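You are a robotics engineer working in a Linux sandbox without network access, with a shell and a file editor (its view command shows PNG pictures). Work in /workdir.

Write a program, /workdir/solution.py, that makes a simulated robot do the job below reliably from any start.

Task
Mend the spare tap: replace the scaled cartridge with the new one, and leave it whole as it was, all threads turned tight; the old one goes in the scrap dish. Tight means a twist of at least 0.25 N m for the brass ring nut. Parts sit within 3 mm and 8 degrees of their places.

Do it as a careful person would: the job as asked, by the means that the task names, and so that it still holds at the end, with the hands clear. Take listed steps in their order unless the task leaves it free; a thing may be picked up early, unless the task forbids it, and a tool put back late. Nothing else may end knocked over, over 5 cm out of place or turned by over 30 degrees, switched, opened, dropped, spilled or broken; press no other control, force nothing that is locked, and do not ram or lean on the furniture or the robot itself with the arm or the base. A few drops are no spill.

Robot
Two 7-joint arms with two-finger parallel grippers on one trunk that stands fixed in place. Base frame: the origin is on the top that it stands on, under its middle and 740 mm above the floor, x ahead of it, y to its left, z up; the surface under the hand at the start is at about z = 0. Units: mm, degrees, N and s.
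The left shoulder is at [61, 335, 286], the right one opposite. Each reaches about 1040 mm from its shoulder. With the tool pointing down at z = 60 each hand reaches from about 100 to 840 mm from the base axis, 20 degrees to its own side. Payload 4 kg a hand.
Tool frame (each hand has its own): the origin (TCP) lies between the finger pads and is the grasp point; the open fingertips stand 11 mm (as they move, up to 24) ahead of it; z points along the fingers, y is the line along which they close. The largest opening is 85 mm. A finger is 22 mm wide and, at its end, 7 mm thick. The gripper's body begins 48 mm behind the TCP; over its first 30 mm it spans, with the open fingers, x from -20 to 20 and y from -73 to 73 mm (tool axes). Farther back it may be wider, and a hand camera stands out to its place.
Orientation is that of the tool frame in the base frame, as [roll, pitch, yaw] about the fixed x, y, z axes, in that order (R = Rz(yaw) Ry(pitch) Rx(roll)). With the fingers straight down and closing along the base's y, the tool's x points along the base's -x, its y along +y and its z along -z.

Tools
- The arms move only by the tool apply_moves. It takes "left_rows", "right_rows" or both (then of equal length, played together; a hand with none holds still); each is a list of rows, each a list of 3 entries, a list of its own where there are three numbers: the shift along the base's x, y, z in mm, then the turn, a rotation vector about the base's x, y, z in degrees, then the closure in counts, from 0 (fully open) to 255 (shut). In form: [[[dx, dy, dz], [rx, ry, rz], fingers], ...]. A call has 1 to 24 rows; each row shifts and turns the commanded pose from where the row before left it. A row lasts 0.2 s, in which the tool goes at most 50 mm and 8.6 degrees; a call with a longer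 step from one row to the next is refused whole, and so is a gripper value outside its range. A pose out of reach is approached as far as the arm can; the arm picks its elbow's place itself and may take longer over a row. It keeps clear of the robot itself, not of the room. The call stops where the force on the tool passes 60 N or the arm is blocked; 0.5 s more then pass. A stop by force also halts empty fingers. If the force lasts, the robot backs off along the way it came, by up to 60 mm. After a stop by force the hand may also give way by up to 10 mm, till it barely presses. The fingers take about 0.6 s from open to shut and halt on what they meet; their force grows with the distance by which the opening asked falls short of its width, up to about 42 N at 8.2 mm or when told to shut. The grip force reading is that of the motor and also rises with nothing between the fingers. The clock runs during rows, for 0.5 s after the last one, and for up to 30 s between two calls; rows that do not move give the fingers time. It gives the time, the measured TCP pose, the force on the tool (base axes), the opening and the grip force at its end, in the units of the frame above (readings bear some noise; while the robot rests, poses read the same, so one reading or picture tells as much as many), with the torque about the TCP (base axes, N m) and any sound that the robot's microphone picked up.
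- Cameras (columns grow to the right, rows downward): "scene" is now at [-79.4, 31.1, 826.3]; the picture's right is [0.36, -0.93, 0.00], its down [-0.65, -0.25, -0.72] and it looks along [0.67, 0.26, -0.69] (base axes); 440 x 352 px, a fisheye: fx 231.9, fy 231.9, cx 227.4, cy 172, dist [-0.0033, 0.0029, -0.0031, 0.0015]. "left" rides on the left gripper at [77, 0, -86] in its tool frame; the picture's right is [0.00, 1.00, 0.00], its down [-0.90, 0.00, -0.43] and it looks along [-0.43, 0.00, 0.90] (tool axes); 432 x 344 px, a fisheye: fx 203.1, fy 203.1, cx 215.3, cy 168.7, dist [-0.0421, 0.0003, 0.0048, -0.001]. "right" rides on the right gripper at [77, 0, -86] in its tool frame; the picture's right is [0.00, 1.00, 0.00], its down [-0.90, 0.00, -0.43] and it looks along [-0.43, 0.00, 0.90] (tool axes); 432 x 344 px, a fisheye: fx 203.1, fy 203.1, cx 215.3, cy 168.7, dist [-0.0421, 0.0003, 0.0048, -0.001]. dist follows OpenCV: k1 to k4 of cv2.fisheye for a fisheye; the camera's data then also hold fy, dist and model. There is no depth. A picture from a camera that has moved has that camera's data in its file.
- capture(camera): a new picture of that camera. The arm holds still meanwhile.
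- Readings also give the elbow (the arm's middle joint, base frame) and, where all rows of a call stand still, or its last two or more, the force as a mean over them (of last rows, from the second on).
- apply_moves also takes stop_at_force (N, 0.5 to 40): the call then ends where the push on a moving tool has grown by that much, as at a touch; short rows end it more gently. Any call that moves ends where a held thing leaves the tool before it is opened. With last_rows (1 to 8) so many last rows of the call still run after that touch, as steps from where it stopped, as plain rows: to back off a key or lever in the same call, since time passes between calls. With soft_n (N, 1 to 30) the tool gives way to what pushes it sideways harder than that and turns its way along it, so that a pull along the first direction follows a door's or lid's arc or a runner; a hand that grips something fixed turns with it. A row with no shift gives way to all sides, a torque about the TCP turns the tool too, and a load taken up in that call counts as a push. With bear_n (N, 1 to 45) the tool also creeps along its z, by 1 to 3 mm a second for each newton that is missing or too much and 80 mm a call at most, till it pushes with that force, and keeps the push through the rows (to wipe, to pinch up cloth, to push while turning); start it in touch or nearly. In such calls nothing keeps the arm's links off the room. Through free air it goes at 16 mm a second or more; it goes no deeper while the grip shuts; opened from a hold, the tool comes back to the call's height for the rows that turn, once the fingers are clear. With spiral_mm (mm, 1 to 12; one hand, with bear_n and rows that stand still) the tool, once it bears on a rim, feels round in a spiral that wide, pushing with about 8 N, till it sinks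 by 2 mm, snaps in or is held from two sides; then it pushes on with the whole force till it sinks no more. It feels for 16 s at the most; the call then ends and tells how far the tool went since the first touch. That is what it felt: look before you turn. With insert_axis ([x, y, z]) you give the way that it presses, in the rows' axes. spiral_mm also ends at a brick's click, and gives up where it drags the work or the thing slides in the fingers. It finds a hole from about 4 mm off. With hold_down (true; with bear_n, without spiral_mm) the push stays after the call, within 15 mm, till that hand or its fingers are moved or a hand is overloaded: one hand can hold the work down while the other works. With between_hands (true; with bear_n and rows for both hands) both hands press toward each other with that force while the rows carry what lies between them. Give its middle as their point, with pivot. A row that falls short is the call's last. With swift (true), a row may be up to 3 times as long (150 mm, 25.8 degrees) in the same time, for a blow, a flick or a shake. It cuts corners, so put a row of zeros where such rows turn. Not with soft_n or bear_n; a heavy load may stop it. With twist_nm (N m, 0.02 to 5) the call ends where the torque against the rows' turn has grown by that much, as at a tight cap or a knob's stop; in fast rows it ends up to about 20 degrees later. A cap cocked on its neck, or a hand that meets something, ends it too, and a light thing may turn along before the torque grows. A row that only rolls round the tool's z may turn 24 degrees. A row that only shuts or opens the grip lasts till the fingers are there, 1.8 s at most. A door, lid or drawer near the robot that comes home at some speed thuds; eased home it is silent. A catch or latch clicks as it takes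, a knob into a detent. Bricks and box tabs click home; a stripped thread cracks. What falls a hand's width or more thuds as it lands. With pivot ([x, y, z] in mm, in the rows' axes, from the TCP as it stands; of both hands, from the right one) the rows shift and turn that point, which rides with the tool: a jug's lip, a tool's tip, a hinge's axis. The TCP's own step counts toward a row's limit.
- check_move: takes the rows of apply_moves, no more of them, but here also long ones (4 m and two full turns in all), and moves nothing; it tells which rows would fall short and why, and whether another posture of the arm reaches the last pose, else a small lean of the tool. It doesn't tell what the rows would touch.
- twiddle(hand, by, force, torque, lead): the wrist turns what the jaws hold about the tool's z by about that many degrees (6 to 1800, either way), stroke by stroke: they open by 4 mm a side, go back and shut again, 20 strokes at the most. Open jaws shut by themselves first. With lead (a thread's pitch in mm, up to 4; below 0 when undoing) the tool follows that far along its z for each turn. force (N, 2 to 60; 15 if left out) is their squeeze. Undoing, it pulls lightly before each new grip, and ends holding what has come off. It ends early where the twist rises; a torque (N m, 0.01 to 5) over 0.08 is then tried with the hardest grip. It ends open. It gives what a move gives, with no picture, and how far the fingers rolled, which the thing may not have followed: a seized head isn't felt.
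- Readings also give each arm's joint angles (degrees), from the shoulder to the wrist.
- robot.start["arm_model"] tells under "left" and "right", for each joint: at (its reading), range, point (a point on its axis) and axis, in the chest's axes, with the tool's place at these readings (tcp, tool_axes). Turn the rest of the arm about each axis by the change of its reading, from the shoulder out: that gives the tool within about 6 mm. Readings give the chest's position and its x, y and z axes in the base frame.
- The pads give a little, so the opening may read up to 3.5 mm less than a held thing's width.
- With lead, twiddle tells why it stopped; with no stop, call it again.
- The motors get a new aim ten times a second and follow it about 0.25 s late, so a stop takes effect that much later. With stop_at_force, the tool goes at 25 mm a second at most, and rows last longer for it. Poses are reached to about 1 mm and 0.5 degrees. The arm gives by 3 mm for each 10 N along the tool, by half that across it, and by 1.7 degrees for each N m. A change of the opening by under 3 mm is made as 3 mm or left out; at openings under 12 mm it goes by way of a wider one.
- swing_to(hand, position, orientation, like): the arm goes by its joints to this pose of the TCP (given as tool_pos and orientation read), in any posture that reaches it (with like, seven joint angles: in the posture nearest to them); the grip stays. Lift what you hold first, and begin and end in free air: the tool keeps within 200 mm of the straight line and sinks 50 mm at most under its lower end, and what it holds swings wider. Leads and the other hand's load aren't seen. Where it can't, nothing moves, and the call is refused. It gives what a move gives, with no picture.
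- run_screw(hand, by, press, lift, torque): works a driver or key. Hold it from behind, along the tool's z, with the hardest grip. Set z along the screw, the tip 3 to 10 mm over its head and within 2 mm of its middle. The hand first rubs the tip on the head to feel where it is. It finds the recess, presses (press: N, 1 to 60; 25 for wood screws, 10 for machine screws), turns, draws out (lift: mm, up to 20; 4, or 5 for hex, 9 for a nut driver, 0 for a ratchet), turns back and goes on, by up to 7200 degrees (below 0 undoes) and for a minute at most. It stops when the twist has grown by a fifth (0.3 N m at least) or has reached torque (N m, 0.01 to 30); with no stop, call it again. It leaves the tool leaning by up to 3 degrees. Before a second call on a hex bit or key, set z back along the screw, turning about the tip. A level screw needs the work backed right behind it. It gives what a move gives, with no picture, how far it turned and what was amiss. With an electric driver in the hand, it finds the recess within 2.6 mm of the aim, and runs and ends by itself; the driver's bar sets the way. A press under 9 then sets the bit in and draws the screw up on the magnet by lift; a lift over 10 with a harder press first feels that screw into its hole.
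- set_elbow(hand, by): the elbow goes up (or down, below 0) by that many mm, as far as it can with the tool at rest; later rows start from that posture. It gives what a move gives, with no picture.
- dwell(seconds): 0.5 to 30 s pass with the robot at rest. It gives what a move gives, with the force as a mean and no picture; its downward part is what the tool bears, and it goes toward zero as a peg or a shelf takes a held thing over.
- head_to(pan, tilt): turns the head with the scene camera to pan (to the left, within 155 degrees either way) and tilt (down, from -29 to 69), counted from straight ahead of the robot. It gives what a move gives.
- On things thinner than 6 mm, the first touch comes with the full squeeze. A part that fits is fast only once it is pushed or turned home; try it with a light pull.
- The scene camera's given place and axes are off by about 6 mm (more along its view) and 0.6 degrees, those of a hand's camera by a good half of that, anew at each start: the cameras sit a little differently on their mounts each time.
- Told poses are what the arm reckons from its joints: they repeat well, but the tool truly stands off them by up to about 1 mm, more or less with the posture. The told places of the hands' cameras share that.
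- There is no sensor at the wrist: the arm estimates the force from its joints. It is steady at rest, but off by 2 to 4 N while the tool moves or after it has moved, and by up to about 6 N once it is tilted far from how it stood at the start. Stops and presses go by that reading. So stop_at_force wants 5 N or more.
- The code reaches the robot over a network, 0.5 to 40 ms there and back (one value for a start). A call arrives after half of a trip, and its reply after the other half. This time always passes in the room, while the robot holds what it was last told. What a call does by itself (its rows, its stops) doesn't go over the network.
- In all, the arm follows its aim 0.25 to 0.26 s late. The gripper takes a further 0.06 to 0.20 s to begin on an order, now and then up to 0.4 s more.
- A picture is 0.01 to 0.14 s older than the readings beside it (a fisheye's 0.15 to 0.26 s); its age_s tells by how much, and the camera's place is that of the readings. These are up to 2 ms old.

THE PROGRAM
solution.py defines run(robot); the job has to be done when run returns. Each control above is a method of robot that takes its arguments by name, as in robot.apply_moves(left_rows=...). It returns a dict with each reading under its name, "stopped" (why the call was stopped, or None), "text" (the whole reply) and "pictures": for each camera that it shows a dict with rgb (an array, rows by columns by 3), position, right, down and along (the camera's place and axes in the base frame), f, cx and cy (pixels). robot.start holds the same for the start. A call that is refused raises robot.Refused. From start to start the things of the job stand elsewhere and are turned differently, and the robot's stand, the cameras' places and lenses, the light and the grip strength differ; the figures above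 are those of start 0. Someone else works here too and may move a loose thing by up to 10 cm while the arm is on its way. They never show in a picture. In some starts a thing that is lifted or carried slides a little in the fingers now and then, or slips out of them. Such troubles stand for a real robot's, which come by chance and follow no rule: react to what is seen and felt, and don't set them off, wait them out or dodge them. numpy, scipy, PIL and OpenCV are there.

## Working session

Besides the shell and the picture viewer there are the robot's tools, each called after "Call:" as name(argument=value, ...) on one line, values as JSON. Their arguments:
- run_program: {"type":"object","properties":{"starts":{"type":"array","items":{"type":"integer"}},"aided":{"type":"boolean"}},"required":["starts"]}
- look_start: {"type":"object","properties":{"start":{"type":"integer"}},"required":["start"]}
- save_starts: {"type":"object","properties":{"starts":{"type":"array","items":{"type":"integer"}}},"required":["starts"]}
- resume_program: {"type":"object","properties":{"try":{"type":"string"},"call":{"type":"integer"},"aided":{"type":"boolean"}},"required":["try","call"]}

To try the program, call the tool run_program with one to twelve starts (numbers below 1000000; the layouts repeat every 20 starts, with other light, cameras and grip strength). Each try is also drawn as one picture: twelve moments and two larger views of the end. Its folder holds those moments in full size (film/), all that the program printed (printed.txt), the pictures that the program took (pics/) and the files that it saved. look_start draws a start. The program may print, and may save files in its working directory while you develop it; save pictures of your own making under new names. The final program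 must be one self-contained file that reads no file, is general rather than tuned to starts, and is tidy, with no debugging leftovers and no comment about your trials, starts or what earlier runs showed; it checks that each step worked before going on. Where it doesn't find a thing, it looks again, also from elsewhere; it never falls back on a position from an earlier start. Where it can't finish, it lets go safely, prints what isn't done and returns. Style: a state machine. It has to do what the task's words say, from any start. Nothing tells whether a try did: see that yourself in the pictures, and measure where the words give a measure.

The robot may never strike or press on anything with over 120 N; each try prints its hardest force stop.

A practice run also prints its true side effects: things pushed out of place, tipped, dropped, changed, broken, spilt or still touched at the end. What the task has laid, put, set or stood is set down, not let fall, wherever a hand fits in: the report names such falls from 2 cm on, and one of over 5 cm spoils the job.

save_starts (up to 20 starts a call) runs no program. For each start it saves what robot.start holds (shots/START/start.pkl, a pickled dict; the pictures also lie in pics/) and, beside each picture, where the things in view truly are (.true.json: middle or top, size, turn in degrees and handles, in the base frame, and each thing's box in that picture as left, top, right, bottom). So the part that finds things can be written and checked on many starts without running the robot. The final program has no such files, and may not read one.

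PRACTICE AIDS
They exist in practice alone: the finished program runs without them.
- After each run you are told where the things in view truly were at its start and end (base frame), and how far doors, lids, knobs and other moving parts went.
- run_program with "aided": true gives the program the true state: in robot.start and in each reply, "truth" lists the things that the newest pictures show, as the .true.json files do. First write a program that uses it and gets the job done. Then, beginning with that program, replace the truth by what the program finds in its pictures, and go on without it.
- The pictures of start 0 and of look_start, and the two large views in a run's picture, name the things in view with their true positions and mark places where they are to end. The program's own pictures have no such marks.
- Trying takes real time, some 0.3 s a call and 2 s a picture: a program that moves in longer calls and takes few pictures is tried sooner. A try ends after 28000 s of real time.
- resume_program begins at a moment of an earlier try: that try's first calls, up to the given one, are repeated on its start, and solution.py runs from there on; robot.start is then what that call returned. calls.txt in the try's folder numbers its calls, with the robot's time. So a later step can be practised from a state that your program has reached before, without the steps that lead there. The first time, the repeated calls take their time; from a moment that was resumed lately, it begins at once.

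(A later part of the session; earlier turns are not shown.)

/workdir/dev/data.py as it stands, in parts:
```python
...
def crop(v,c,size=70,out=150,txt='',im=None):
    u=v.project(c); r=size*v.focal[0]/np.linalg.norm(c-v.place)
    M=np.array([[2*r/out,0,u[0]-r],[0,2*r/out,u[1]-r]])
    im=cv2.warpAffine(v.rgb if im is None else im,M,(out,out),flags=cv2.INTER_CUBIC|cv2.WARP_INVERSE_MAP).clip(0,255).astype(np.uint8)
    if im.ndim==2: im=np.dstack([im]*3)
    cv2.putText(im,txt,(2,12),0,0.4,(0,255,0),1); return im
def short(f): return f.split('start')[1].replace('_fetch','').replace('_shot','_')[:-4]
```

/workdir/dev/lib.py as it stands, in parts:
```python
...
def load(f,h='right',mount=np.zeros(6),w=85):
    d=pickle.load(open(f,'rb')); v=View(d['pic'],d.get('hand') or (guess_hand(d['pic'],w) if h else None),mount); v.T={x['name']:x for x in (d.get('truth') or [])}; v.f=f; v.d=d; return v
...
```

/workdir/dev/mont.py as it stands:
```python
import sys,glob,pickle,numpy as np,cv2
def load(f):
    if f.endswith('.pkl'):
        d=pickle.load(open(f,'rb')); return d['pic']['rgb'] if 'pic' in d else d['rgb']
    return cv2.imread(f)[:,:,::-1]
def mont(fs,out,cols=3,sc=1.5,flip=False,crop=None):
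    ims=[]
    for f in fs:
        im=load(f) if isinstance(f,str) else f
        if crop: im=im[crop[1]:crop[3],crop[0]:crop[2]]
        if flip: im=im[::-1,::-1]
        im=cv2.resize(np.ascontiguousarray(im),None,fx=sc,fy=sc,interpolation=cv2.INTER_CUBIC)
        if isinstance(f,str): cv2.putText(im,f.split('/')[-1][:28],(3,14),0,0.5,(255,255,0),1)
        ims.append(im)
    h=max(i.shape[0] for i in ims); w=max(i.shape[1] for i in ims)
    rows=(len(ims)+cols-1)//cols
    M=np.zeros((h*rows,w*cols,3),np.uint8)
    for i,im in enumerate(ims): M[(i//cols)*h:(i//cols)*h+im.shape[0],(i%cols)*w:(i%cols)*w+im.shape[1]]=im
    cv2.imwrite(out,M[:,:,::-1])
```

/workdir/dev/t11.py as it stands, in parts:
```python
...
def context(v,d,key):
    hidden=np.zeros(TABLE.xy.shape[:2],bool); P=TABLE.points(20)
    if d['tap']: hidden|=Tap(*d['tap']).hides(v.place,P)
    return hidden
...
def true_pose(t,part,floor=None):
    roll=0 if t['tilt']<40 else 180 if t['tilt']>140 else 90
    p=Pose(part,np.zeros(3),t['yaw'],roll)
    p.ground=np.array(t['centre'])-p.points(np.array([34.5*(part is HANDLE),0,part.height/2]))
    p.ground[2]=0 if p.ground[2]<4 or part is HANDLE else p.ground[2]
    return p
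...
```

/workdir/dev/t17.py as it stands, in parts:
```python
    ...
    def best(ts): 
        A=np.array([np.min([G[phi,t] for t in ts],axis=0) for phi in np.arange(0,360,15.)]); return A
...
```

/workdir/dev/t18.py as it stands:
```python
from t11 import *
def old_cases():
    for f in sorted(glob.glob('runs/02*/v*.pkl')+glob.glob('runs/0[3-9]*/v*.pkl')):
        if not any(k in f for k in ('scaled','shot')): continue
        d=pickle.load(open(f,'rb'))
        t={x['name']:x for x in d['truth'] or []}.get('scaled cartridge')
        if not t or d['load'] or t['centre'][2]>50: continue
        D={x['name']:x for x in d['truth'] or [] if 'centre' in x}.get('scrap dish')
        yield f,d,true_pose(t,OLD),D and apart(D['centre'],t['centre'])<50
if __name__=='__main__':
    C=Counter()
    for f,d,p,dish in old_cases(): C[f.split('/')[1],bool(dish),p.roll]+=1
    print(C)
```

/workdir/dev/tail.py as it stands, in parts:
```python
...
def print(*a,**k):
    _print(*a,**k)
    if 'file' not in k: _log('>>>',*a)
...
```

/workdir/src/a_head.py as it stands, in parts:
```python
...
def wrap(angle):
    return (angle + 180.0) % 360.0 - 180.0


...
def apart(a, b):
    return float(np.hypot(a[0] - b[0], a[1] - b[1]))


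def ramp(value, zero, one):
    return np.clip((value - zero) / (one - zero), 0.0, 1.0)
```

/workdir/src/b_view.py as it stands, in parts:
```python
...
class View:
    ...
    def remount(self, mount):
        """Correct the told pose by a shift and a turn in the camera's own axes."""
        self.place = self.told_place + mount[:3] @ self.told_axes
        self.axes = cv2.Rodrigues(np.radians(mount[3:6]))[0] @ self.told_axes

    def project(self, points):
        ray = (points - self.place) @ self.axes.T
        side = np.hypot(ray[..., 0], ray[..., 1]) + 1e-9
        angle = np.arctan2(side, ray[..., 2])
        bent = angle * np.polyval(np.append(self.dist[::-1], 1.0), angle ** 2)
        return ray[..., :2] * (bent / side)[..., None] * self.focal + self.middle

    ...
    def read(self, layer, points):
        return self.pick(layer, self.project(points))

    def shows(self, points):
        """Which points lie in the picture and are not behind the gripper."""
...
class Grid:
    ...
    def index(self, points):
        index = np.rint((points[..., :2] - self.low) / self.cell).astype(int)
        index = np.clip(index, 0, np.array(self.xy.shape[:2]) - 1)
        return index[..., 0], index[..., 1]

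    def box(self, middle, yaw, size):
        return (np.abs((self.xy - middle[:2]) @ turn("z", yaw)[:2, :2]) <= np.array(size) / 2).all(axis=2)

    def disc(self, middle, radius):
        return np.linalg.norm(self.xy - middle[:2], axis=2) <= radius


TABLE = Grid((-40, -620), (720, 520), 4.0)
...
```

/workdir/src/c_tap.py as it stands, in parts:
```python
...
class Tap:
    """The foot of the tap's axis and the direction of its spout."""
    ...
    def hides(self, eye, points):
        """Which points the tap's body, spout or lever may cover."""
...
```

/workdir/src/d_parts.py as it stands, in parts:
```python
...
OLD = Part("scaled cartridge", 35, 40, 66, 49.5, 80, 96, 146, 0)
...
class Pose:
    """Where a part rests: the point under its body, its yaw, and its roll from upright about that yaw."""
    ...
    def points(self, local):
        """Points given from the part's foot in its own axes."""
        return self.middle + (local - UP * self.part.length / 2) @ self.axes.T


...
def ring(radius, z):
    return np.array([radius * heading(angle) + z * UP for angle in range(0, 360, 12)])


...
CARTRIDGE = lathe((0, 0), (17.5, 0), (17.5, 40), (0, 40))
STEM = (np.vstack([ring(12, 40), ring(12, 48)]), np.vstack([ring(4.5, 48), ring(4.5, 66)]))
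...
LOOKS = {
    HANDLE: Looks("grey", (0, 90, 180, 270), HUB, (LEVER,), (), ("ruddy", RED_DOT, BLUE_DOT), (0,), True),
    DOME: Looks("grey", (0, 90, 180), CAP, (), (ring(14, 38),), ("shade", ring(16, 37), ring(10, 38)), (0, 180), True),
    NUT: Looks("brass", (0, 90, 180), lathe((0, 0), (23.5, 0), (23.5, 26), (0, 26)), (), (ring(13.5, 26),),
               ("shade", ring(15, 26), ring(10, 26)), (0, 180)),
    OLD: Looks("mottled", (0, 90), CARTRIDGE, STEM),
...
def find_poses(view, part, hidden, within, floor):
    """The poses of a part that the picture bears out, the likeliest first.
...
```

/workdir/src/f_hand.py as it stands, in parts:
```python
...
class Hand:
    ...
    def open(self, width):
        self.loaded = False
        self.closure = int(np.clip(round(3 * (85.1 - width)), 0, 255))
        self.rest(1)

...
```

Call:
run_program(starts=[18,16,5,200,202,203,204,206,207,208,213,214], aided=true)

```text
start 18: the program ran to its end; ended at 460 s after 278 calls; force stops 0; side effects: none; picture: runs/026_start18/film.png
truly, at the start (base frame, mm): spare mixer tap middle [230.0, 44.0, 52.0], turned -90.0 degrees; new cartridge middle [323.0, 254.0, 41.0], turned 90.0 degrees; chrome dome cover middle [230.0, 79.0, 111.0], turned -90.0 degrees; mixer handle middle [230.0, 44.0, 149.0], turned -90.0 degrees; scrap dish top [362.0, -189.0, 4.0], turned -109.0 degrees; spare tap leaflet middle [570.0, -68.0, 133.0], turned -86.0 degrees; cartridge board middle [281.0, 251.0, 4.0], turned -77.0 degrees; scrap dish middle [362.0, -189.0, 13.0], turned -109.0 degrees
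truly, at the end (base frame, mm): spare mixer tap middle [230.0, 44.0, 52.0], turned -90.0 degrees; new cartridge middle [323.0, 254.0, 41.0], turned 90.0 degrees; brass ring nut middle [428.0, 209.0, 13.0], turned 8.0 degrees; chrome dome cover middle [379.0, -33.0, 19.0], turned -127.0 degrees; mixer handle middle [464.0, -402.0, 18.0], turned 135.0 degrees; scaled cartridge middle [248.0, -141.0, 33.0], turned -51.0 degrees; scrap dish top [362.0, -189.0, 4.0], turned -109.0 degrees; scrap dish middle [362.0, -189.0, 13.0], turned -109.0 degrees; coarse filter middle [-15.0, -105.0, 30.0], turned -96.0 degrees; spare tap leaflet middle [570.0, -68.0, 133.0], turned -86.0 degrees; yellow tea towel middle [296.0, -487.0, 20.0], its own corners [[298.0, -472.0, 1.0], [414.0, -550.0, 2.0], [319.0, -459.0, 2.0], [159.0, -499.0, 2.0]], 20% lying open; cartridge board middle [281.0, 251.0, 4.0], turned -77.0 degrees
real 691 calls 278

start 16: the program ran to its end; ended at 426 s after 264 calls; force stops 0; side effects: none; picture: runs/026_start16/film.png
truly, at the start (base frame, mm): spare mixer tap middle [275.0, 36.0, 52.0], turned -152.0 degrees; new cartridge middle [417.0, 232.0, 41.0], turned 115.0 degrees; chrome dome cover middle [306.0, 52.0, 111.0], turned -152.0 degrees; mixer handle middle [276.0, 36.0, 149.0], turned -152.0 degrees; scrap dish top [412.0, -253.0, 4.0], turned -84.0 degrees; cartridge board middle [385.0, 259.0, 4.0], turned -88.0 degrees; spare tap leaflet middle [621.0, -44.0, 133.0], turned -85.0 degrees; scrap dish middle [412.0, -253.0, 13.0], turned -84.0 degrees
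truly, at the end (base frame, mm): spare mixer tap middle [275.0, 36.0, 52.0], turned -152.0 degrees; new cartridge middle [418.0, 232.0, 41.0], turned 116.0 degrees; chrome dome cover middle [248.0, 208.0, 19.0], turned -119.0 degrees; mixer handle middle [357.0, -116.0, 18.0], turned -134.0 degrees; scaled cartridge middle [131.0, 123.0, 17.0], turned 1.0 degrees; scrap dish top [412.0, -253.0, 4.0], turned -84.0 degrees; mill crank middle [35.0, 175.0, 13.0], turned -178.0 degrees; coarse filter middle [35.0, -105.0, 30.0], turned -95.0 degrees; cartridge board middle [386.0, 259.0, 4.0], turned -87.0 degrees
real 650 calls 264

start 5: the program ran to its end; ended at 612 s after 397 calls; force stops 0; side effects: none; picture: runs/026_start5/film.png
truly, at the start (base frame, mm): spare mixer tap middle [430.0, -9.0, 52.0], turned -101.0 degrees; new cartridge middle [328.0, 231.0, 41.0], turned -155.0 degrees; chrome dome cover middle [437.0, 25.0, 111.0], turned -101.0 degrees; mixer handle middle [430.0, -8.0, 149.0], turned -101.0 degrees; scrap dish top [377.0, -261.0, 4.0], turned -115.0 degrees; cartridge board middle [375.0, 193.0, 4.0], turned -102.0 degrees; scrap dish middle [377.0, -261.0, 13.0], turned -115.0 degrees
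truly, at the end (base frame, mm): spare mixer tap middle [429.0, -8.0, 52.0], turned -101.0 degrees; new cartridge middle [328.0, 231.0, 41.0], turned -155.0 degrees; brass ring nut middle [151.0, 40.0, 13.0], turned -11.0 degrees; chrome dome cover middle [261.0, -128.0, 19.0], turned -142.0 degrees; mixer handle middle [255.0, 11.0, 18.0], turned -120.0 degrees; scaled cartridge middle [489.0, -351.0, 17.0], turned 75.0 degrees; scrap dish top [378.0, -258.0, 4.0], turned -116.0 degrees; scrap dish middle [378.0, -258.0, 13.0], turned -116.0 degrees; yellow tea towel middle [346.0, -537.0, 20.0], its own corners [[348.0, -522.0, 1.0], [464.0, -600.0, 2.0], [369.0, -509.0, 2.0], [209.0, -549.0, 2.0]], 20% lying open; spare tap leaflet middle [639.0, -31.0, 133.0], turned -91.0 degrees
fetch (scaled cartridge): the fingers cannot get round it
fetch (scaled cartridge): the fingers cannot get round it
real 881 calls 397

start 200: the program ran to its end; ended at 442 s after 271 calls; force stops 0; side effects: none; picture: runs/026_start200/film.png
truly, at the start (base frame, mm): spare mixer tap middle [243.0, 8.0, 52.0], turned -122.0 degrees; new cartridge middle [410.0, 258.0, 41.0], turned -110.0 degrees; chrome dome cover middle [262.0, 37.0, 111.0], turned -122.0 degrees; mixer handle middle [244.0, 8.0, 149.0], turned -122.0 degrees; scrap dish top [318.0, -264.0, 4.0], turned -115.0 degrees; cartridge board middle [355.0, 259.0, 4.0], turned -99.0 degrees
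truly, at the end (base frame, mm): spare mixer tap middle [244.0, 7.0, 52.0], turned -123.0 degrees; new cartridge middle [410.0, 258.0, 41.0], turned -110.0 degrees; brass ring nut middle [537.0, -404.0, 13.0], turned -110.0 degrees; chrome dome cover middle [476.0, -295.0, 19.0], turned -164.0 degrees; mixer handle middle [387.0, -73.0, 18.0], turned -119.0 degrees; scaled cartridge middle [406.0, 112.0, 17.0], turned 165.0 degrees; scrap dish top [318.0, -264.0, 4.0], turned -115.0 degrees; spare tap leaflet middle [612.0, 28.0, 133.0], turned -84.0 degrees; cartridge board middle [355.0, 259.0, 4.0], turned -99.0 degrees; mill crank middle [35.0, 175.0, 13.0], turned -178.0 degrees; scrap dish middle [318.0, -264.0, 13.0], turned -115.0 degrees
real 657 calls 271

start 202: the program ran to its end; ended at 407 s after 311 calls; force stops 0; side effects: tap cartridge old was dropped, not set down; picture: runs/026_start202/film.png
truly, at the start (base frame, mm): spare mixer tap middle [291.0, 27.0, 52.0], turned -116.0 degrees; new cartridge middle [267.0, 287.0, 41.0], turned 57.0 degrees; chrome dome cover middle [306.0, 58.0, 111.0], turned -116.0 degrees; mixer handle middle [291.0, 27.0, 149.0], turned -116.0 degrees; scrap dish top [300.0, -264.0, 4.0], turned -80.0 degrees; spare tap leaflet middle [531.0, 58.0, 133.0], turned -90.0 degrees; scrap dish middle [300.0, -264.0, 13.0], turned -80.0 degrees
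truly, at the end (base frame, mm): spare mixer tap middle [291.0, 27.0, 52.0], turned -116.0 degrees; new cartridge middle [267.0, 287.0, 41.0], turned 57.0 degrees; brass ring nut middle [427.0, -428.0, 13.0], turned -93.0 degrees; chrome dome cover middle [463.0, -296.0, 19.0], turned -164.0 degrees; mixer handle middle [143.0, 79.0, 18.0], turned -105.0 degrees; scaled cartridge middle [84.0, 245.0, 17.0], turned 170.0 degrees; scrap dish top [300.0, -264.0, 4.0], turned -80.0 degrees; cartridge board middle [201.0, 271.0, 4.0], turned -108.0 degrees; mill crank middle [-65.0, 175.0, 13.0], turned -178.0 degrees; coarse filter middle [-65.0, -105.0, 30.0], turned -96.0 degrees
fetch (scaled cartridge): the arm cannot reach its aim
fetch (scaled cartridge): the arm cannot reach its aim
fetch (scaled cartridge): the arm cannot reach its aim
fetch (scaled cartridge): the arm cannot reach its aim
fetch (scaled cartridge): the arm cannot reach its aim
fetch (scaled cartridge): the arm cannot reach its aim
fetch (scaled cartridge): the arm cannot reach its aim
fetch (scaled cartridge): the arm cannot reach its aim
fetch (scaled cartridge): the arm cannot reach its aim
fetch (scaled cartridge): the arm cannot reach its aim
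fetch (scaled cartridge): the arm cannot reach its aim
Not done: the handle is on the table.
Not done: the dome cover is on the table.
Not done: the ring nut is on the table.
Not done: the scaled cartridge is on the table.
Not done: the new cartridge is on the table.
real 648 calls 311

start 203: the program ran to its end; ended at 456 s after 278 calls; force stops 0; side effects: none; picture: runs/026_start203/film.png
truly, at the start (base frame, mm): spare mixer tap middle [212.0, 24.0, 52.0], turned -42.0 degrees; new cartridge middle [256.0, 199.0, 41.0], turned 129.0 degrees; chrome dome cover middle [186.0, 47.0, 111.0], turned -42.0 degrees; mixer handle middle [212.0, 25.0, 149.0], turned -42.0 degrees; scrap dish top [313.0, -220.0, 4.0], turned -94.0 degrees; spare tap leaflet middle [523.0, -42.0, 133.0], turned -87.0 degrees; scrap dish middle [313.0, -220.0, 13.0], turned -94.0 degrees
truly, at the end (base frame, mm): spare mixer tap middle [212.0, 24.0, 52.0], turned -41.0 degrees; new cartridge middle [256.0, 199.0, 41.0], turned 129.0 degrees; brass ring nut middle [332.0, 113.0, 13.0], turned 67.0 degrees; chrome dome cover middle [90.0, 173.0, 19.0], turned 136.0 degrees; mixer handle middle [429.0, -407.0, 18.0], turned 166.0 degrees; scaled cartridge middle [344.0, -92.0, 33.0], turned 102.0 degrees; scrap dish top [313.0, -220.0, 4.0], turned -94.0 degrees; spare tap leaflet middle [523.0, -42.0, 133.0], turned -87.0 degrees; scrap dish middle [313.0, -220.0, 13.0], turned -94.0 degrees; cartridge board middle [305.0, 250.0, 4.0], turned -84.0 degrees; coarse filter middle [-65.0, -105.0, 30.0], turned -96.0 degrees
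real 675 calls 278

start 204: the program ran to its end; ended at 745 s after 530 calls; force stops 0; side effects: none; picture: runs/026_start204/film.png
truly, at the start (base frame, mm): spare mixer tap middle [249.0, 45.0, 52.0], turned -119.0 degrees; new cartridge middle [401.0, 278.0, 41.0], turned -140.0 degrees; chrome dome cover middle [266.0, 75.0, 111.0], turned -119.0 degrees; mixer handle middle [249.0, 45.0, 149.0], turned -119.0 degrees; scrap dish top [388.0, -220.0, 4.0], turned -87.0 degrees; cartridge board middle [371.0, 270.0, 4.0], turned -99.0 degrees; spare tap leaflet middle [640.0, -58.0, 133.0], turned -87.0 degrees; scrap dish middle [388.0, -220.0, 13.0], turned -87.0 degrees
truly, at the end (base frame, mm): spare mixer tap middle [249.0, 45.0, 52.0], turned -119.0 degrees; new cartridge middle [401.0, 278.0, 41.0], turned -140.0 degrees; brass ring nut middle [440.0, 124.0, 13.0], turned -17.0 degrees; chrome dome cover middle [524.0, -428.0, 19.0], turned 166.0 degrees; mixer handle middle [393.0, -20.0, 18.0], turned -134.0 degrees; scaled cartridge middle [248.0, -140.0, 17.0], turned 45.0 degrees; scrap dish top [388.0, -220.0, 4.0], turned -87.0 degrees; scrap dish middle [388.0, -220.0, 13.0], turned -87.0 degrees; coarse filter middle [35.0, -105.0, 30.0], turned -96.0 degrees; yellow tea towel middle [346.0, -487.0, 20.0], its own corners [[348.0, -472.0, 1.0], [464.0, -550.0, 2.0], [369.0, -459.0, 2.0], [209.0, -499.0, 2.0]], 20% lying open; spare tap leaflet middle [640.0, -58.0, 133.0], turned -87.0 degrees; mill crank middle [35.0, 175.0, 13.0], turned -178.0 degrees
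fetch (scaled cartridge): the fingers cannot get round it
fetch (scaled cartridge): the fingers cannot get round it
fetch (scaled cartridge): the fingers cannot get round it
fetch (scaled cartridge): the fingers cannot get round it
real 1031 calls 530

start 206: the program ran to its end; ended at 597 s after 403 calls; force stops 0; side effects: none; picture: runs/026_start206/film.png
truly, at the start (base frame, mm): spare mixer tap middle [393.0, -23.0, 52.0], turned -127.0 degrees; new cartridge middle [463.0, 235.0, 41.0], turned 105.0 degrees; chrome dome cover middle [414.0, 5.0, 111.0], turned -127.0 degrees; mixer handle middle [393.0, -22.0, 149.0], turned -127.0 degrees; scrap dish top [339.0, -325.0, 4.0], turned -117.0 degrees; cartridge board middle [400.0, 215.0, 4.0], turned -121.0 degrees; spare tap leaflet middle [629.0, -50.0, 133.0], turned -91.0 degrees; scrap dish middle [339.0, -325.0, 13.0], turned -117.0 degrees
truly, at the end (base frame, mm): spare mixer tap middle [393.0, -23.0, 52.0], turned -127.0 degrees; new cartridge middle [463.0, 235.0, 41.0], turned 105.0 degrees; brass ring nut middle [513.0, -404.0, 13.0], turned -63.0 degrees; chrome dome cover middle [212.0, -104.0, 19.0], turned -120.0 degrees; mixer handle middle [263.0, 55.0, 18.0], turned -105.0 degrees; scaled cartridge middle [427.0, -213.0, 17.0], turned 150.0 degrees; scrap dish top [339.0, -325.0, 4.0], turned -117.0 degrees; scrap dish middle [339.0, -325.0, 13.0], turned -117.0 degrees; spare tap leaflet middle [629.0, -50.0, 133.0], turned -91.0 degrees; yellow tea towel middle [346.0, -537.0, 20.0], its own corners [[348.0, -521.0, 1.0], [464.0, -600.0, 2.0], [369.0, -509.0, 2.0], [209.0, -549.0, 2.0]], 20% lying open; coarse filter middle [35.0, -155.0, 30.0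], turned -95.0 degrees
fetch (scaled cartridge): the fingers cannot get round it
fetch (scaled cartridge): the fingers cannot get round it
real 861 calls 403

start 207: the program ran to its end; ended at 424 s after 270 calls; force stops 0; side effects: none; picture: runs/026_start207/film.png
truly, at the start (base frame, mm): spare mixer tap middle [188.0, -14.0, 52.0], turned -132.0 degrees; new cartridge middle [308.0, 241.0, 41.0], turned 139.0 degrees; chrome dome cover middle [212.0, 12.0, 111.0], turned -132.0 degrees; mixer handle middle [189.0, -14.0, 149.0], turned -132.0 degrees; scrap dish top [299.0, -288.0, 4.0], turned -67.0 degrees; spare tap leaflet middle [564.0, -93.0, 133.0], turned -82.0 degrees; cartridge board middle [320.0, 197.0, 4.0], turned -75.0 degrees
truly, at the end (base frame, mm): spare mixer tap middle [189.0, -14.0, 52.0], turned -132.0 degrees; new cartridge middle [308.0, 241.0, 41.0], turned 139.0 degrees; brass ring nut middle [500.0, -476.0, 13.0], turned -120.0 degrees; chrome dome cover middle [164.0, 184.0, 19.0], turned -105.0 degrees; mixer handle middle [306.0, -129.0, 18.0], turned -135.0 degrees; scaled cartridge middle [367.0, 64.0, 17.0], turned -105.0 degrees; scrap dish top [299.0, -288.0, 4.0], turned -67.0 degrees; cartridge board middle [320.0, 197.0, 4.0], turned -75.0 degrees; spare tap leaflet middle [564.0, -93.0, 133.0], turned -82.0 degrees; scrap dish middle [299.0, -288.0, 13.0], turned -67.0 degrees; mill crank middle [-15.0, 125.0, 13.0], turned -178.0 degrees
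real 651 calls 270

start 208: the program ran to its end; ended at 531 s after 348 calls; force stops 0; side effects: none; picture: runs/026_start208/film.png
truly, at the start (base frame, mm): spare mixer tap middle [351.0, -3.0, 52.0], turned -117.0 degrees; new cartridge middle [278.0, 265.0, 41.0], turned -152.0 degrees; chrome dome cover middle [366.0, 29.0, 111.0], turned -117.0 degrees; mixer handle middle [351.0, -2.0, 149.0], turned -117.0 degrees; scrap dish top [363.0, -252.0, 4.0], turned -53.0 degrees; spare tap leaflet middle [591.0, -60.0, 133.0], turned -92.0 degrees; cartridge board middle [298.0, 230.0, 4.0], turned -125.0 degrees; scrap dish middle [363.0, -252.0, 13.0], turned -53.0 degrees
truly, at the end (base frame, mm): spare mixer tap middle [351.0, -2.0, 52.0], turned -117.0 degrees; new cartridge middle [278.0, 265.0, 41.0], turned -152.0 degrees; chrome dome cover middle [167.0, -74.0, 19.0], turned -149.0 degrees; mixer handle middle [216.0, 66.0, 18.0], turned -105.0 degrees; scaled cartridge middle [426.0, 170.0, 17.0], turned -135.0 degrees; scrap dish top [363.0, -252.0, 4.0], turned -53.0 degrees; cartridge board middle [298.0, 230.0, 4.0], turned -125.0 degrees; spare tap leaflet middle [591.0, -60.0, 133.0], turned -92.0 degrees
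fetch (scaled cartridge): the fingers cannot get round it
real 819 calls 348

start 213: the program ran to its end; ended at 474 s after 278 calls; force stops 0; side effects: none; picture: runs/026_start213/film.png
truly, at the start (base frame, mm): spare mixer tap middle [281.0, -19.0, 52.0], turned -133.0 degrees; new cartridge middle [210.0, 259.0, 41.0], turned 58.0 degrees; chrome dome cover middle [305.0, 6.0, 111.0], turned -133.0 degrees; mixer handle middle [281.0, -19.0, 149.0], turned -133.0 degrees; scrap dish top [269.0, -252.0, 4.0], turned -60.0 degrees; spare tap leaflet middle [527.0, 52.0, 133.0], turned -93.0 degrees; cartridge board middle [239.0, 222.0, 4.0], turned -70.0 degrees
truly, at the end (base frame, mm): spare mixer tap middle [281.0, -19.0, 52.0], turned -133.0 degrees; new cartridge middle [210.0, 259.0, 41.0], turned 58.0 degrees; chrome dome cover middle [441.0, -296.0, 19.0], turned -170.0 degrees; mixer handle middle [119.0, 67.0, 18.0], turned -105.0 degrees; scaled cartridge middle [356.0, 136.0, 33.0], turned 29.0 degrees; scrap dish top [269.0, -252.0, 4.0], turned -60.0 degrees; spare tap leaflet middle [527.0, 52.0, 133.0], turned -93.0 degrees; cartridge board middle [239.0, 222.0, 4.0], turned -70.0 degrees; scrap dish middle [269.0, -252.0, 13.0], turned -60.0 degrees
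real 720 calls 278

start 214: the program ran to its end; ended at 428 s after 264 calls; force stops 0; side effects: none; picture: runs/026_start214/film.png
truly, at the start (base frame, mm): spare mixer tap middle [293.0, 24.0, 52.0], turned -40.0 degrees; new cartridge middle [253.0, 250.0, 41.0], turned -112.0 degrees; chrome dome cover middle [267.0, 46.0, 111.0], turned -40.0 degrees; mixer handle middle [293.0, 24.0, 149.0], turned -40.0 degrees; scrap dish top [286.0, -271.0, 4.0], turned -83.0 degrees; spare tap leaflet middle [530.0, -6.0, 133.0], turned -92.0 degrees; scrap dish middle [286.0, -271.0, 13.0], turned -83.0 degrees
truly, at the end (base frame, mm): spare mixer tap middle [293.0, 23.0, 52.0], turned -40.0 degrees; new cartridge middle [245.0, 254.0, 41.0], turned -113.0 degrees; brass ring nut middle [415.0, -379.0, 13.0], turned -11.0 degrees; chrome dome cover middle [176.0, -92.0, 19.0], turned -74.0 degrees; mixer handle middle [120.0, 91.0, 18.0], turned -104.0 degrees; scaled cartridge middle [476.0, -463.0, 17.0], turned 60.0 degrees; scrap dish top [286.0, -271.0, 4.0], turned -83.0 degrees; yellow tea towel middle [246.0, -487.0, 20.0], its own corners [[248.0, -472.0, 1.0], [364.0, -550.0, 2.0], [269.0, -459.0, 2.0], [109.0, -499.0, 2.0]], 20% lying open; scrap dish middle [286.0, -271.0, 13.0], turned -83.0 degrees
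scrap (scaled cartridge): the arm cannot reach its aim
scrap (scaled cartridge): the arm cannot reach its aim
real 685 calls 264
```

```bash
cd /workdir && cat dev/lib.py | head -20; cat > dev/t21.py <<'E'
from t18 import *
C=[]
for f,d,p,dish in old_cases():
    if dish or '025' in f and len(C)%1: continue
    C.append((f,d,p))
by={}
for f,d,p in C: by.setdefault((f.split('/')[1],tuple(np.round(d and [x for x in d['truth'] if 'scaled' in x['name']][0]['centre']))),[]).append(f)
print(len(C),len(by))
sel=[]
for k,L in by.items():
    sel+=[L[int(i)] for i in np.unique(np.linspace(0,len(L)-1,min(len(L),8)).round())] 
print(len(sel)); pickle.dump(sel,open('dev/oldsel.pkl','wb'))
ims=[]
rng=np.random.default_rng(1)
for f in sorted(rng.choice(sel,55,replace=False)):
    d=pickle.load(open(f,'rb')); v=load(f,mount=d['mount']); c=np.array(v.T['scaled cartridge']['centre'])
    ims+=[crop(v,c,80,150,short(f)),crop(v,c,80,150,'',im=np.float32((v.ruddy+v.sallow-.62)*600+100))]
mont(ims[:108],'pics/a.png',12,1)
E
rm -f pics/a.png; python3 dev/t21.py
```

```text
import sys,pickle,glob,time,os
sys.path.insert(0,'/workdir/dev')
from mont import mont
for f in sorted(glob.glob('/workdir/src/[a-e]_*.py')): exec(compile(open(f).read(),f,'exec'))
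from geo import start,struth
def hand_of(r,h): return (np.array(r[h+'_tool_pos'],float),Rotation.from_euler('xyz',r[h+'_orientation'],degrees=True).as_matrix(),r[h+'_grip_width'])
def guess_hand(c,w):
    y=np.array(c['right']); a=np.array(c['along']); dn=np.array(c['down']); z=0.9023*a-0.431*dn; R=np.array([np.cross(y,z),y,z]).T
    return (np.array(c['position'])-R@[77,0,-86],R,w)
def load(f,h='right',mount=np.zeros(6),w=85):
    d=pickle.load(open(f,'rb')); v=View(d['pic'],d.get('hand') or (guess_hand(d['pic'],w) if h else None),mount); v.T={x['name']:x for x in (d.get('truth') or [])}; v.f=f; v.d=d; return v
def true_tap(T):
    t=T['spare mixer tap']; u=heading(t['yaw']); c=[at(t['centre'],0)-35*u]
    return Tap(np.mean(c,0),t['yaw'])
def draw(v,pts=(),s=2,col=(0,255,0),px=()):
    im=cv2.resize(np.clip(v.rgb,0,255).astype(np.uint8),None,fx=s,fy=s,interpolation=cv2.INTER_CUBIC)
    cols=[(0,255,0),(255,0,255),(0,255,255),(255,255,0)]
    for P,c in zip([v.project(np.asarray(p)).reshape(-1,2) for p in pts]+list(px),cols):
        for u in P: cv2.circle(im,tuple(np.rint(((u+0.5)*s-0.5)*16).astype(int)),12,c,-1,cv2.LINE_AA,4)
    return im
766 67
446
```

View /workdir/pics/a.png

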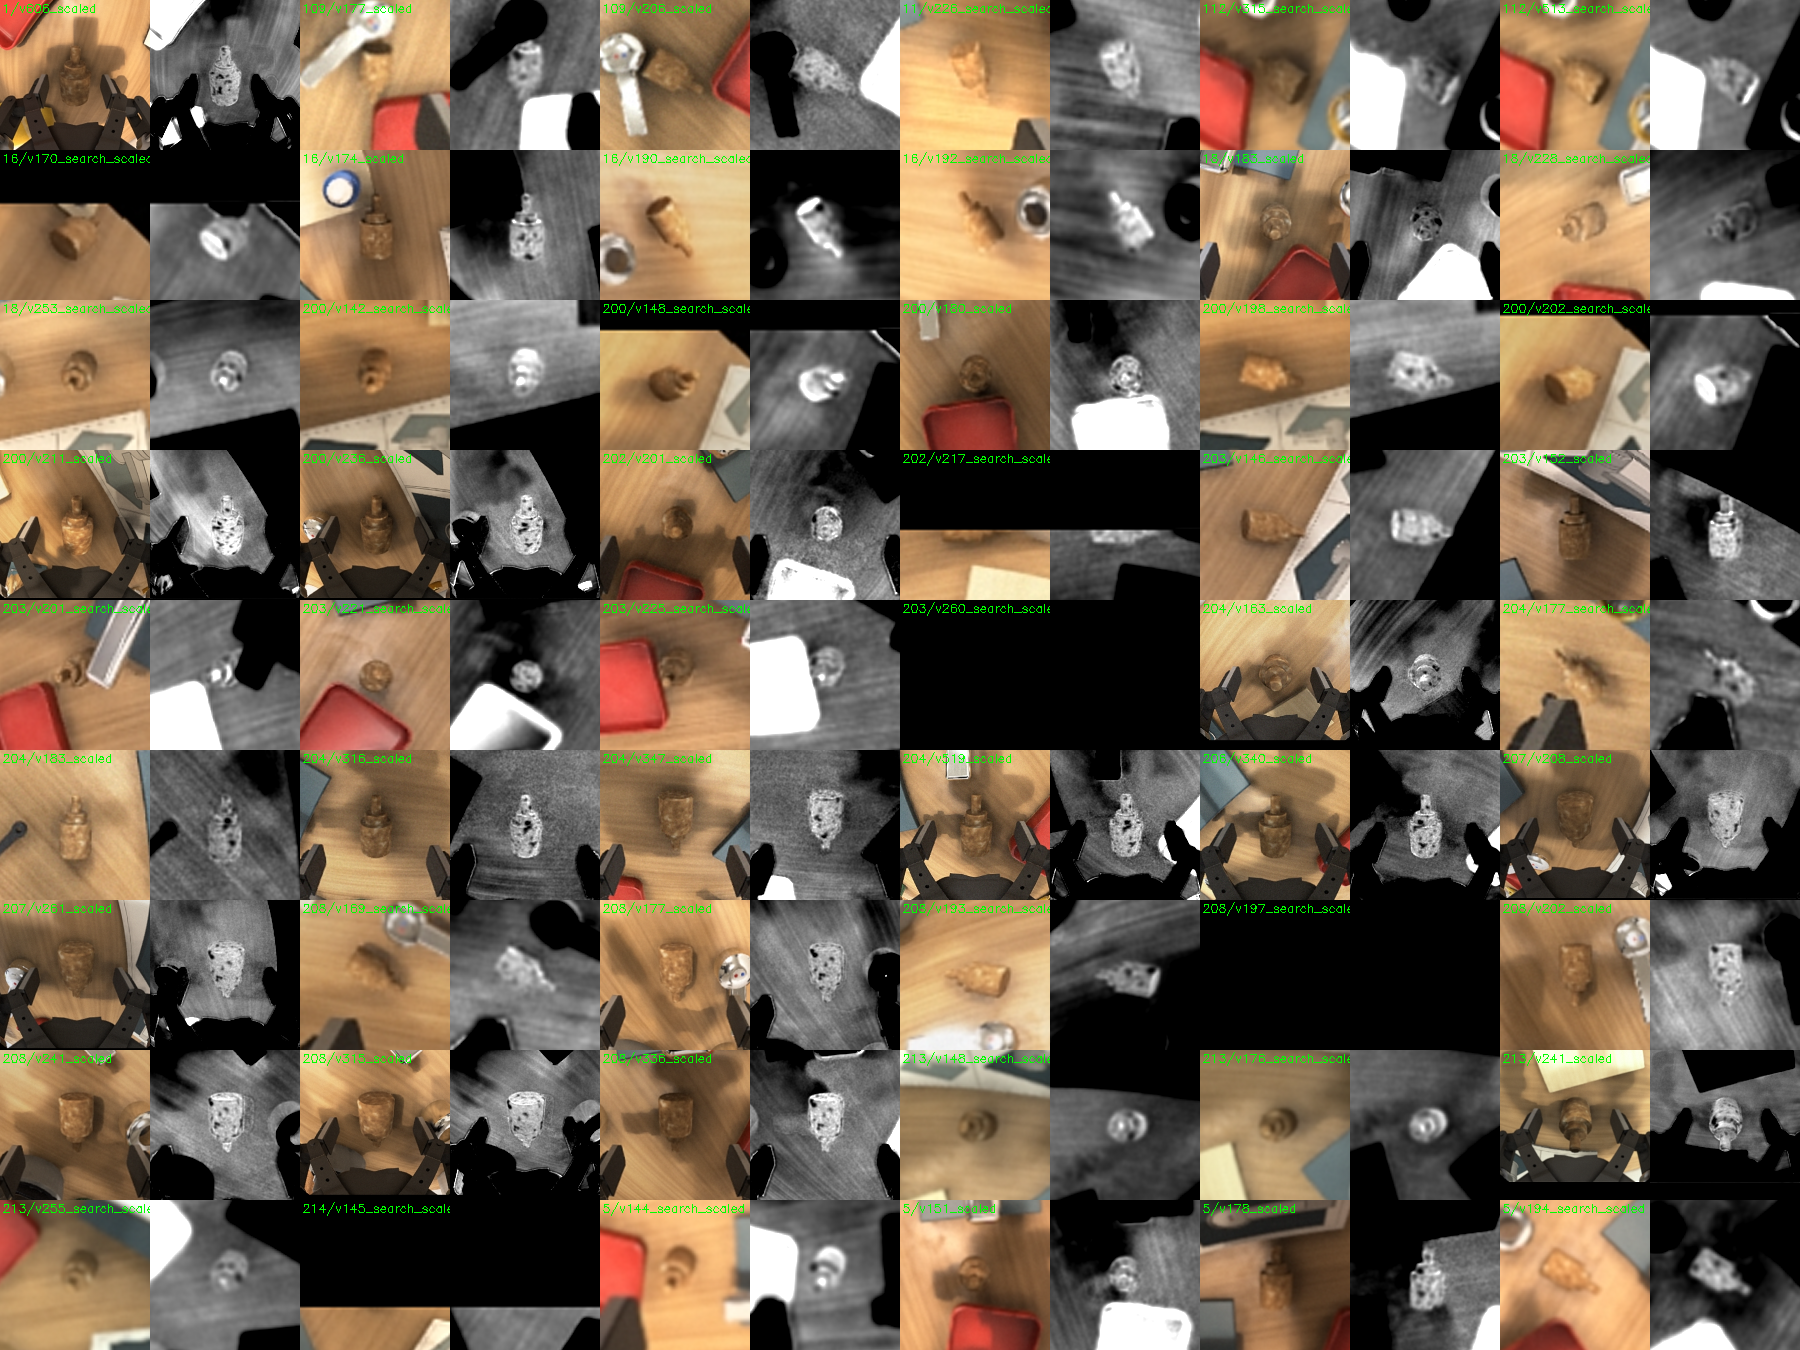

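```bash
cd /workdir && cat > dev/t22.py <<'E'
from t18 import *
import multiprocessing as mp
G=lambda a,s: cv2.GaussianBlur(a,(0,0),s)
def level(x,w,s):
    k=max(1,int(s/4)); sm=lambda a: cv2.resize(G(cv2.resize(a,None,fx=1/k,fy=1/k,interpolation=cv2.INTER_AREA),s/k),a.shape[::-1])
    return sm(x*w)/(sm(w)+1e-4)
def feats(v):
    sat=v.ruddy+v.sallow; w=cv2.erode(v.wood,np.ones((3,3))).astype(np.float32)
    F={}
    F['s12']=G(sat,1)-level(sat,w,12); F['s30']=G(sat,1)-level(sat,w,30); F['sg']=G(sat,1)-.62
    F['hue']=G(v.ruddy-.7*v.sallow,1); F['hue']-=level(F['hue'],w,30)
    F['d12']=v.shade-level(v.shade,w,12); F['d30']=v.shade-level(v.shade,w,30)
    for n,l in (('ms',sat),('md',v.shade)):
        dy,dx=np.gradient(G(l,.7)-G(l,2.5))
        xx,xy,yy=(G(w*p,2.5) for p in (dx*dx,dx*dy,dy*dy))
        least=np.sqrt(np.maximum((xx+yy)/2-np.hypot((xx-yy)/2,xy),0))
        F[n]=np.log(least/np.median(least[w>.9])+.5)
    return F
def truth_pose(v):
    t=v.T['scaled cartridge']; best=None
    for flip in (0,180):
        p=true_pose(dict(t,yaw=t['yaw']+flip),OLD)
        P=p.points(np.vstack([ring(12,z) for z in (4,12,20,36)]))
        s=np.median(v.read(v.ruddy+v.sallow,P))+.3*np.mean(v.read(v.ruddy+v.sallow,P).clip(.5,.8))
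        if best is None or s>best[0]: best=(s,p)
    return best[1]
def usable(v):
    c=np.array(v.T['scaled cartridge']['centre'],float); P=c+ring(25,0)
    return v.shows(P).mean()>.9 and Tap(*v.d['tap']).hides(v.place,P).mean()<.2
if __name__=='__main__':
    sel=pickle.load(open('dev/oldsel.pkl','rb')); rng=np.random.default_rng(0); X=[];Y=[];U=[]; votes={}
    for f in sel:
        v=load(f); v.remount(v.d['mount'])
        if not usable(v): continue
        p=truth_pose(v); key=(f.split('/')[1],tuple(v.T['scaled cartridge']['centre'])); votes.setdefault(key,[]).append((f,p))
    for key,L in votes.items():
        yaw=Counter(p.yaw for f,p in L).most_common(1)[0][0]; p=next(p for f,p in L if p.yaw==yaw)
        for f,_ in L:
            U.append((f,p.ground,p.yaw,p.roll))
            v=load(f); v.remount(v.d['mount']); F=feats(v)
            m=np.zeros(v.light.shape,np.uint8); cv2.fillConvexPoly(m,cv2.convexHull(v.project(p.points(CARTRIDGE[0])).round().astype(np.int32)),1)
            m2=m.copy(); cv2.fillConvexPoly(m2,cv2.convexHull(v.project(p.points(np.vstack([CARTRIDGE[0],*STEM]))).round().astype(np.int32)),1)
            pos=np.argwhere((cv2.erode(m,np.ones((3,3)))>0)&(v.wood>.5)); neg=np.argwhere((cv2.dilate(m2,np.ones((7,7)))==0)&(v.wood>.5)&(cv2.dilate(m2,np.ones((141,141)))>0))
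            if len(pos)<20: continue
            for P,y,n in ((pos,1,100),(neg,0,500)):
                I=P[rng.integers(len(P),size=n)]; X.append(np.stack([F[k][I[:,0],I[:,1]] for k in F],1)); Y.append(np.full(n,y))
    pickle.dump((np.vstack(X),np.concatenate(Y),list(F)),open('dev/oldxy.pkl','wb')); pickle.dump(U,open('dev/oldtruth.pkl','wb')); print(len(U))
E
python3 dev/t22.py; cat > dev/t23.py <<'E'
import pickle,numpy as np,itertools
from scipy.optimize import minimize
X,Y,N=pickle.load(open('dev/oldxy.pkl','rb')); X=X.astype(float)
sd=X.std(0)
def fit(ks):
    A=np.c_[X[:,[N.index(k) for k in ks]]/sd[[N.index(k) for k in ks]],np.ones(len(X))]
    def f(w):
        z=A@w; p=1/(1+np.exp(-z)); return np.mean(np.logaddexp(0,z)-Y*z),A.T@(p-Y)/len(Y)
    r=minimize(f,np.zeros(A.shape[1]),jac=True); z=A@r.x
    print(ks,round(r.fun,4),'tpr@2%',(z[Y==1]>np.percentile(z[Y==0],98)).mean().round(3),np.r_[r.x[:-1]/sd[[N.index(k) for k in ks]],r.x[-1]].round(2))
for k in N: fit([k])
for ks in (['s30','ms'],['s30','md'],['s30','d12'],['s30','d30'],['s30','md','d30'],['s30','ms','d30'],['s30','md','ms'],['s30','hue'],['s30','sg'],['s30','s12'],['sg','md'],N): fit(ks)
E
python3 dev/t23.py
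```

```text
397
['s12'] 0.3208 tpr@2% 0.483 [32.69 -2.33]
['s30'] 0.2686 tpr@2% 0.535 [32.5 -2.8]
['sg'] 0.2935 tpr@2% 0.371 [23.71 -2.46]
['hue'] 0.4505 tpr@2% 0.005 [-1.49 -1.61]
['d12'] 0.4339 tpr@2% 0.074 [-3.09 -1.73]
['d30'] 0.4082 tpr@2% 0.056 [-3.63 -1.89]
['ms'] 0.1174 tpr@2% 0.812 [ 6.45 -8.27]
['md'] 0.1595 tpr@2% 0.607 [ 4.42 -6.96]
['s30', 'ms'] 0.082 tpr@2% 0.924 [21.96  6.28 -8.92]
['s30', 'md'] 0.1023 tpr@2% 0.87 [24.53  4.4  -7.91]
['s30', 'd12'] 0.2683 tpr@2% 0.539 [31.94 -0.78 -2.8 ]
['s30', 'd30'] 0.2591 tpr@2% 0.544 [29.73 -2.79 -2.88]
['s30', 'md', 'd30'] 0.1019 tpr@2% 0.873 [24.89  4.46  0.79 -7.94]
['s30', 'ms', 'd30'] 0.0816 tpr@2% 0.924 [22.32  6.35  0.82 -8.94]
['s30', 'md', 'ms'] 0.0808 tpr@2% 0.925 [22.22  1.01  5.15 -9.01]
['s30', 'hue'] 0.2628 tpr@2% 0.57 [ 33.86 -13.29  -2.83]
['s30', 'sg'] 0.2647 tpr@2% 0.537 [24.86  7.45 -2.78]
['s30', 's12'] 0.2521 tpr@2% 0.486 [ 62.51 -38.72  -3.1 ]
['sg', 'md'] 0.0988 tpr@2% 0.877 [21.8   4.69 -8.25]
['s12', 's30', 'sg', 'hue', 'd12', 'd30', 'ms', 'md'] 0.0674 tpr@2% 0.951 [-39.12  48.1    7.92  -0.11   8.07  -5.56   4.65   1.65 -10.02]
```

```bash
cd /workdir && cat > dev/t24.py <<'E'
from t22 import *
U=pickle.load(open('dev/oldtruth.pkl','rb'))
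def rust(v,a=3.5,lo=1.1,hi=1.7,er=3,fill=0,s=2.5,s0=.7,s1=2.5,cap=9):
    sat=v.ruddy+v.sallow; w=cv2.erode(v.wood,np.ones((er,er))).astype(np.float32)
    d=sat-level(sat,w,30)
    l=d*w if fill else sat
    dy,dx=np.gradient(G(l,s0)-G(l,s1))
    xx,xy,yy=(G(w*p,s) for p in (dx*dx,dx*dy,dy*dy))
    least=np.sqrt(np.maximum((xx+yy)/2-np.hypot((xx-yy)/2,xy),0))
    return (w*ramp(np.minimum(np.log(least/np.median(least[w>.9])+.5),cap)+a*G(d,1),lo,hi)).astype(np.float32)
def one(a):
    (f,g,yaw,roll),V=a
    v=load(f); v.remount(v.d['mount']); p=Pose(OLD,g,yaw,roll); R=[]
    far=v.hand[0][2]>260
    hid=context(v,v.d,0)
    for kw in V:
        v.__dict__[LOOKS[OLD].colour]=rust(v,**kw) if kw is not None else getattr(v,LOOKS[OLD].colour)
        Q=find_poses(v,OLD,hid,TABLE.box(np.array([300,-50.]),0,(560,900)) if far else TABLE.disc(g,130),np.zeros(hid.shape))
        good=[q for q in Q if apart(q.middle,p.middle)<25]; bad=[q for q in Q if apart(q.middle,p.middle)>=25]
        q=good[0] if good else None
        R.append((f,v.hand[0][2],q.score if q else 0,bad[0].score if bad else 0,apart(q.middle,p.middle) if q else 99,q.roll==roll if q else 0,abs(wrap(2*(q.yaw-yaw)))/2 if q and roll and q.roll else 0, abs(wrap(q.yaw-yaw))>90 if q and roll and q.roll else 0,bad[0].ground.round() if bad else None))
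    return R
def report(V,U=U,verbose=False):
    with mp.Pool(2) as P: R=P.map(one,[(u,V) for u in U],10)
    for i,kw in enumerate(V):
        print(kw)
        for lo,hi in ((260,500),(150,260),(0,150)):
            S=[r[i] for r in R if lo<=r[i][1]<hi]; A=np.array([r[2:8] for r in S],float)
            print(f'  z{lo} n{len(A)} best {np.mean(A[:,0]>A[:,1]):.2f} true',np.percentile(A[:,0],[3,10,50]).round(2),'false',np.percentile(A[:,1],[50,90,100]).round(2),'err',np.percentile(A[:,2],[50,90,97]).round(1),f'roll {A[:,3].mean():.2f} yaw',np.percentile(A[:,4],[90,97]).round(),f'flip {A[:,5].mean():.2f}')
            if verbose: print([(short(r[0]),round(r[2],2),round(r[3],2),round(r[4]),r[8][:2].tolist() if r[3]>r[2] else '') for r in S if r[3]>r[2] or r[4]>12 or r[2]<.35])
if __name__=='__main__':
    cv2.setNumThreads(1)
    report([{},dict(fill=1),dict(fill=1,a=7,lo=1.2,hi=1.8),dict(fill=1,a=7,lo=1.2,hi=1.8,er=5),dict(fill=1,a=7,lo=1.2,hi=1.8,s=4),dict(fill=1,a=10,lo=1.2,hi=1.8,cap=1.3)],U[::2])
E
time python3 dev/t24.py
```

```text
{}
  z260 n98 best 0.90 true [0.   0.37 0.53] false [0.31 0.4  0.45] err [ 4.1 17.4 99. ] roll 0.73 yaw [32. 84.] flip 0.11
  z150 n40 best 1.00 true [0.42 0.51 0.6 ] false [0.   0.4  0.44] err [2.2 3.9 5.1] roll 0.97 yaw [4. 5.] flip 0.00
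  z0 n61 best 0.90 true [0.3  0.38 0.61] false [0.38 0.42 0.44] err [ 2.2  5.1 10.4] roll 0.97 yaw [2. 2.] flip 0.08
{'fill': 1}
  z260 n98 best 0.91 true [0.31 0.39 0.53] false [0.27 0.41 0.45] err [ 4.3 12.6 29.2] roll 0.78 yaw [18. 78.] flip 0.10
  z150 n40 best 1.00 true [0.42 0.51 0.6 ] false [0.   0.4  0.44] err [2.2 3.9 7.3] roll 0.97 yaw [ 5. 15.] flip 0.03
  z0 n61 best 0.90 true [0.29 0.38 0.6 ] false [0.38 0.42 0.44] err [2.3 5.7 6.8] roll 0.98 yaw [2. 4.] flip 0.10
{'fill': 1, 'a': 7, 'lo': 1.2, 'hi': 1.8}
  z260 n98 best 0.91 true [0.   0.38 0.56] false [0.33 0.41 0.53] err [ 3.4 12.5 99. ] roll 0.74 yaw [10. 49.] flip 0.10
  z150 n40 best 1.00 true [0.5  0.51 0.64] false [0.   0.35 0.43] err [2.  3.9 5.3] roll 0.95 yaw [4. 6.] flip 0.03
  z0 n61 best 0.92 true [0.33 0.39 0.62] false [0.38 0.42 0.43] err [2.4 4.6 6.6] roll 0.97 yaw [2. 2.] flip 0.03
{'fill': 1, 'a': 7, 'lo': 1.2, 'hi': 1.8, 'er': 5}
  z260 n98 best 0.92 true [0.   0.39 0.54] false [0.29 0.41 0.52] err [ 3.7 11.8 99. ] roll 0.76 yaw [14. 81.] flip 0.07
  z150 n40 best 1.00 true [0.43 0.49 0.62] false [0.   0.35 0.42] err [2.1 4.5 6.2] roll 0.95 yaw [ 5. 61.] flip 0.05
  z0 n61 best 0.92 true [0.32 0.4  0.61] false [0.36 0.42 0.43] err [2.2 5.4 7.1] roll 0.93 yaw [2. 3.] flip 0.03
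{'fill': 1, 'a': 7, 'lo': 1.2, 'hi': 1.8, 's': 4}
  z260 n98 best 0.87 true [0.   0.36 0.53] false [0.36 0.44 0.53] err [ 3.8 16.4 99. ] roll 0.72 yaw [20. 79.] flip 0.06
  z150 n40 best 1.00 true [0.42 0.48 0.59] false [0.   0.39 0.42] err [2.1 5.6 7.7] roll 0.88 yaw [ 5. 13.] flip 0.05
  z0 n61 best 0.92 true [0.34 0.39 0.6 ] false [0.38 0.42 0.44] err [2.6 5.8 6.7] roll 0.93 yaw [2. 4.] flip 0.05
{'fill': 1, 'a': 10, 'lo': 1.2, 'hi': 1.8, 'cap': 1.3}
  z260 n98 best 0.86 true [0.   0.32 0.55] false [0.37 0.42 0.56] err [ 3.4 20.4 99. ] roll 0.79 yaw [ 6. 23.] flip 0.08
  z150 n40 best 1.00 true [0.36 0.45 0.6 ] false [0.   0.38 0.43] err [2.2 6.1 7.2] roll 0.90 yaw [ 4. 41.] flip 0.05
  z0 n61 best 0.90 true [0.32 0.4  0.56] false [0.38 0.42 0.44] err [ 2.4  6.1 13.2] roll 0.92 yaw [3. 4.] flip 0.05
real	2m9.658s
user	4m3.563s
sys	0m7.236s
```

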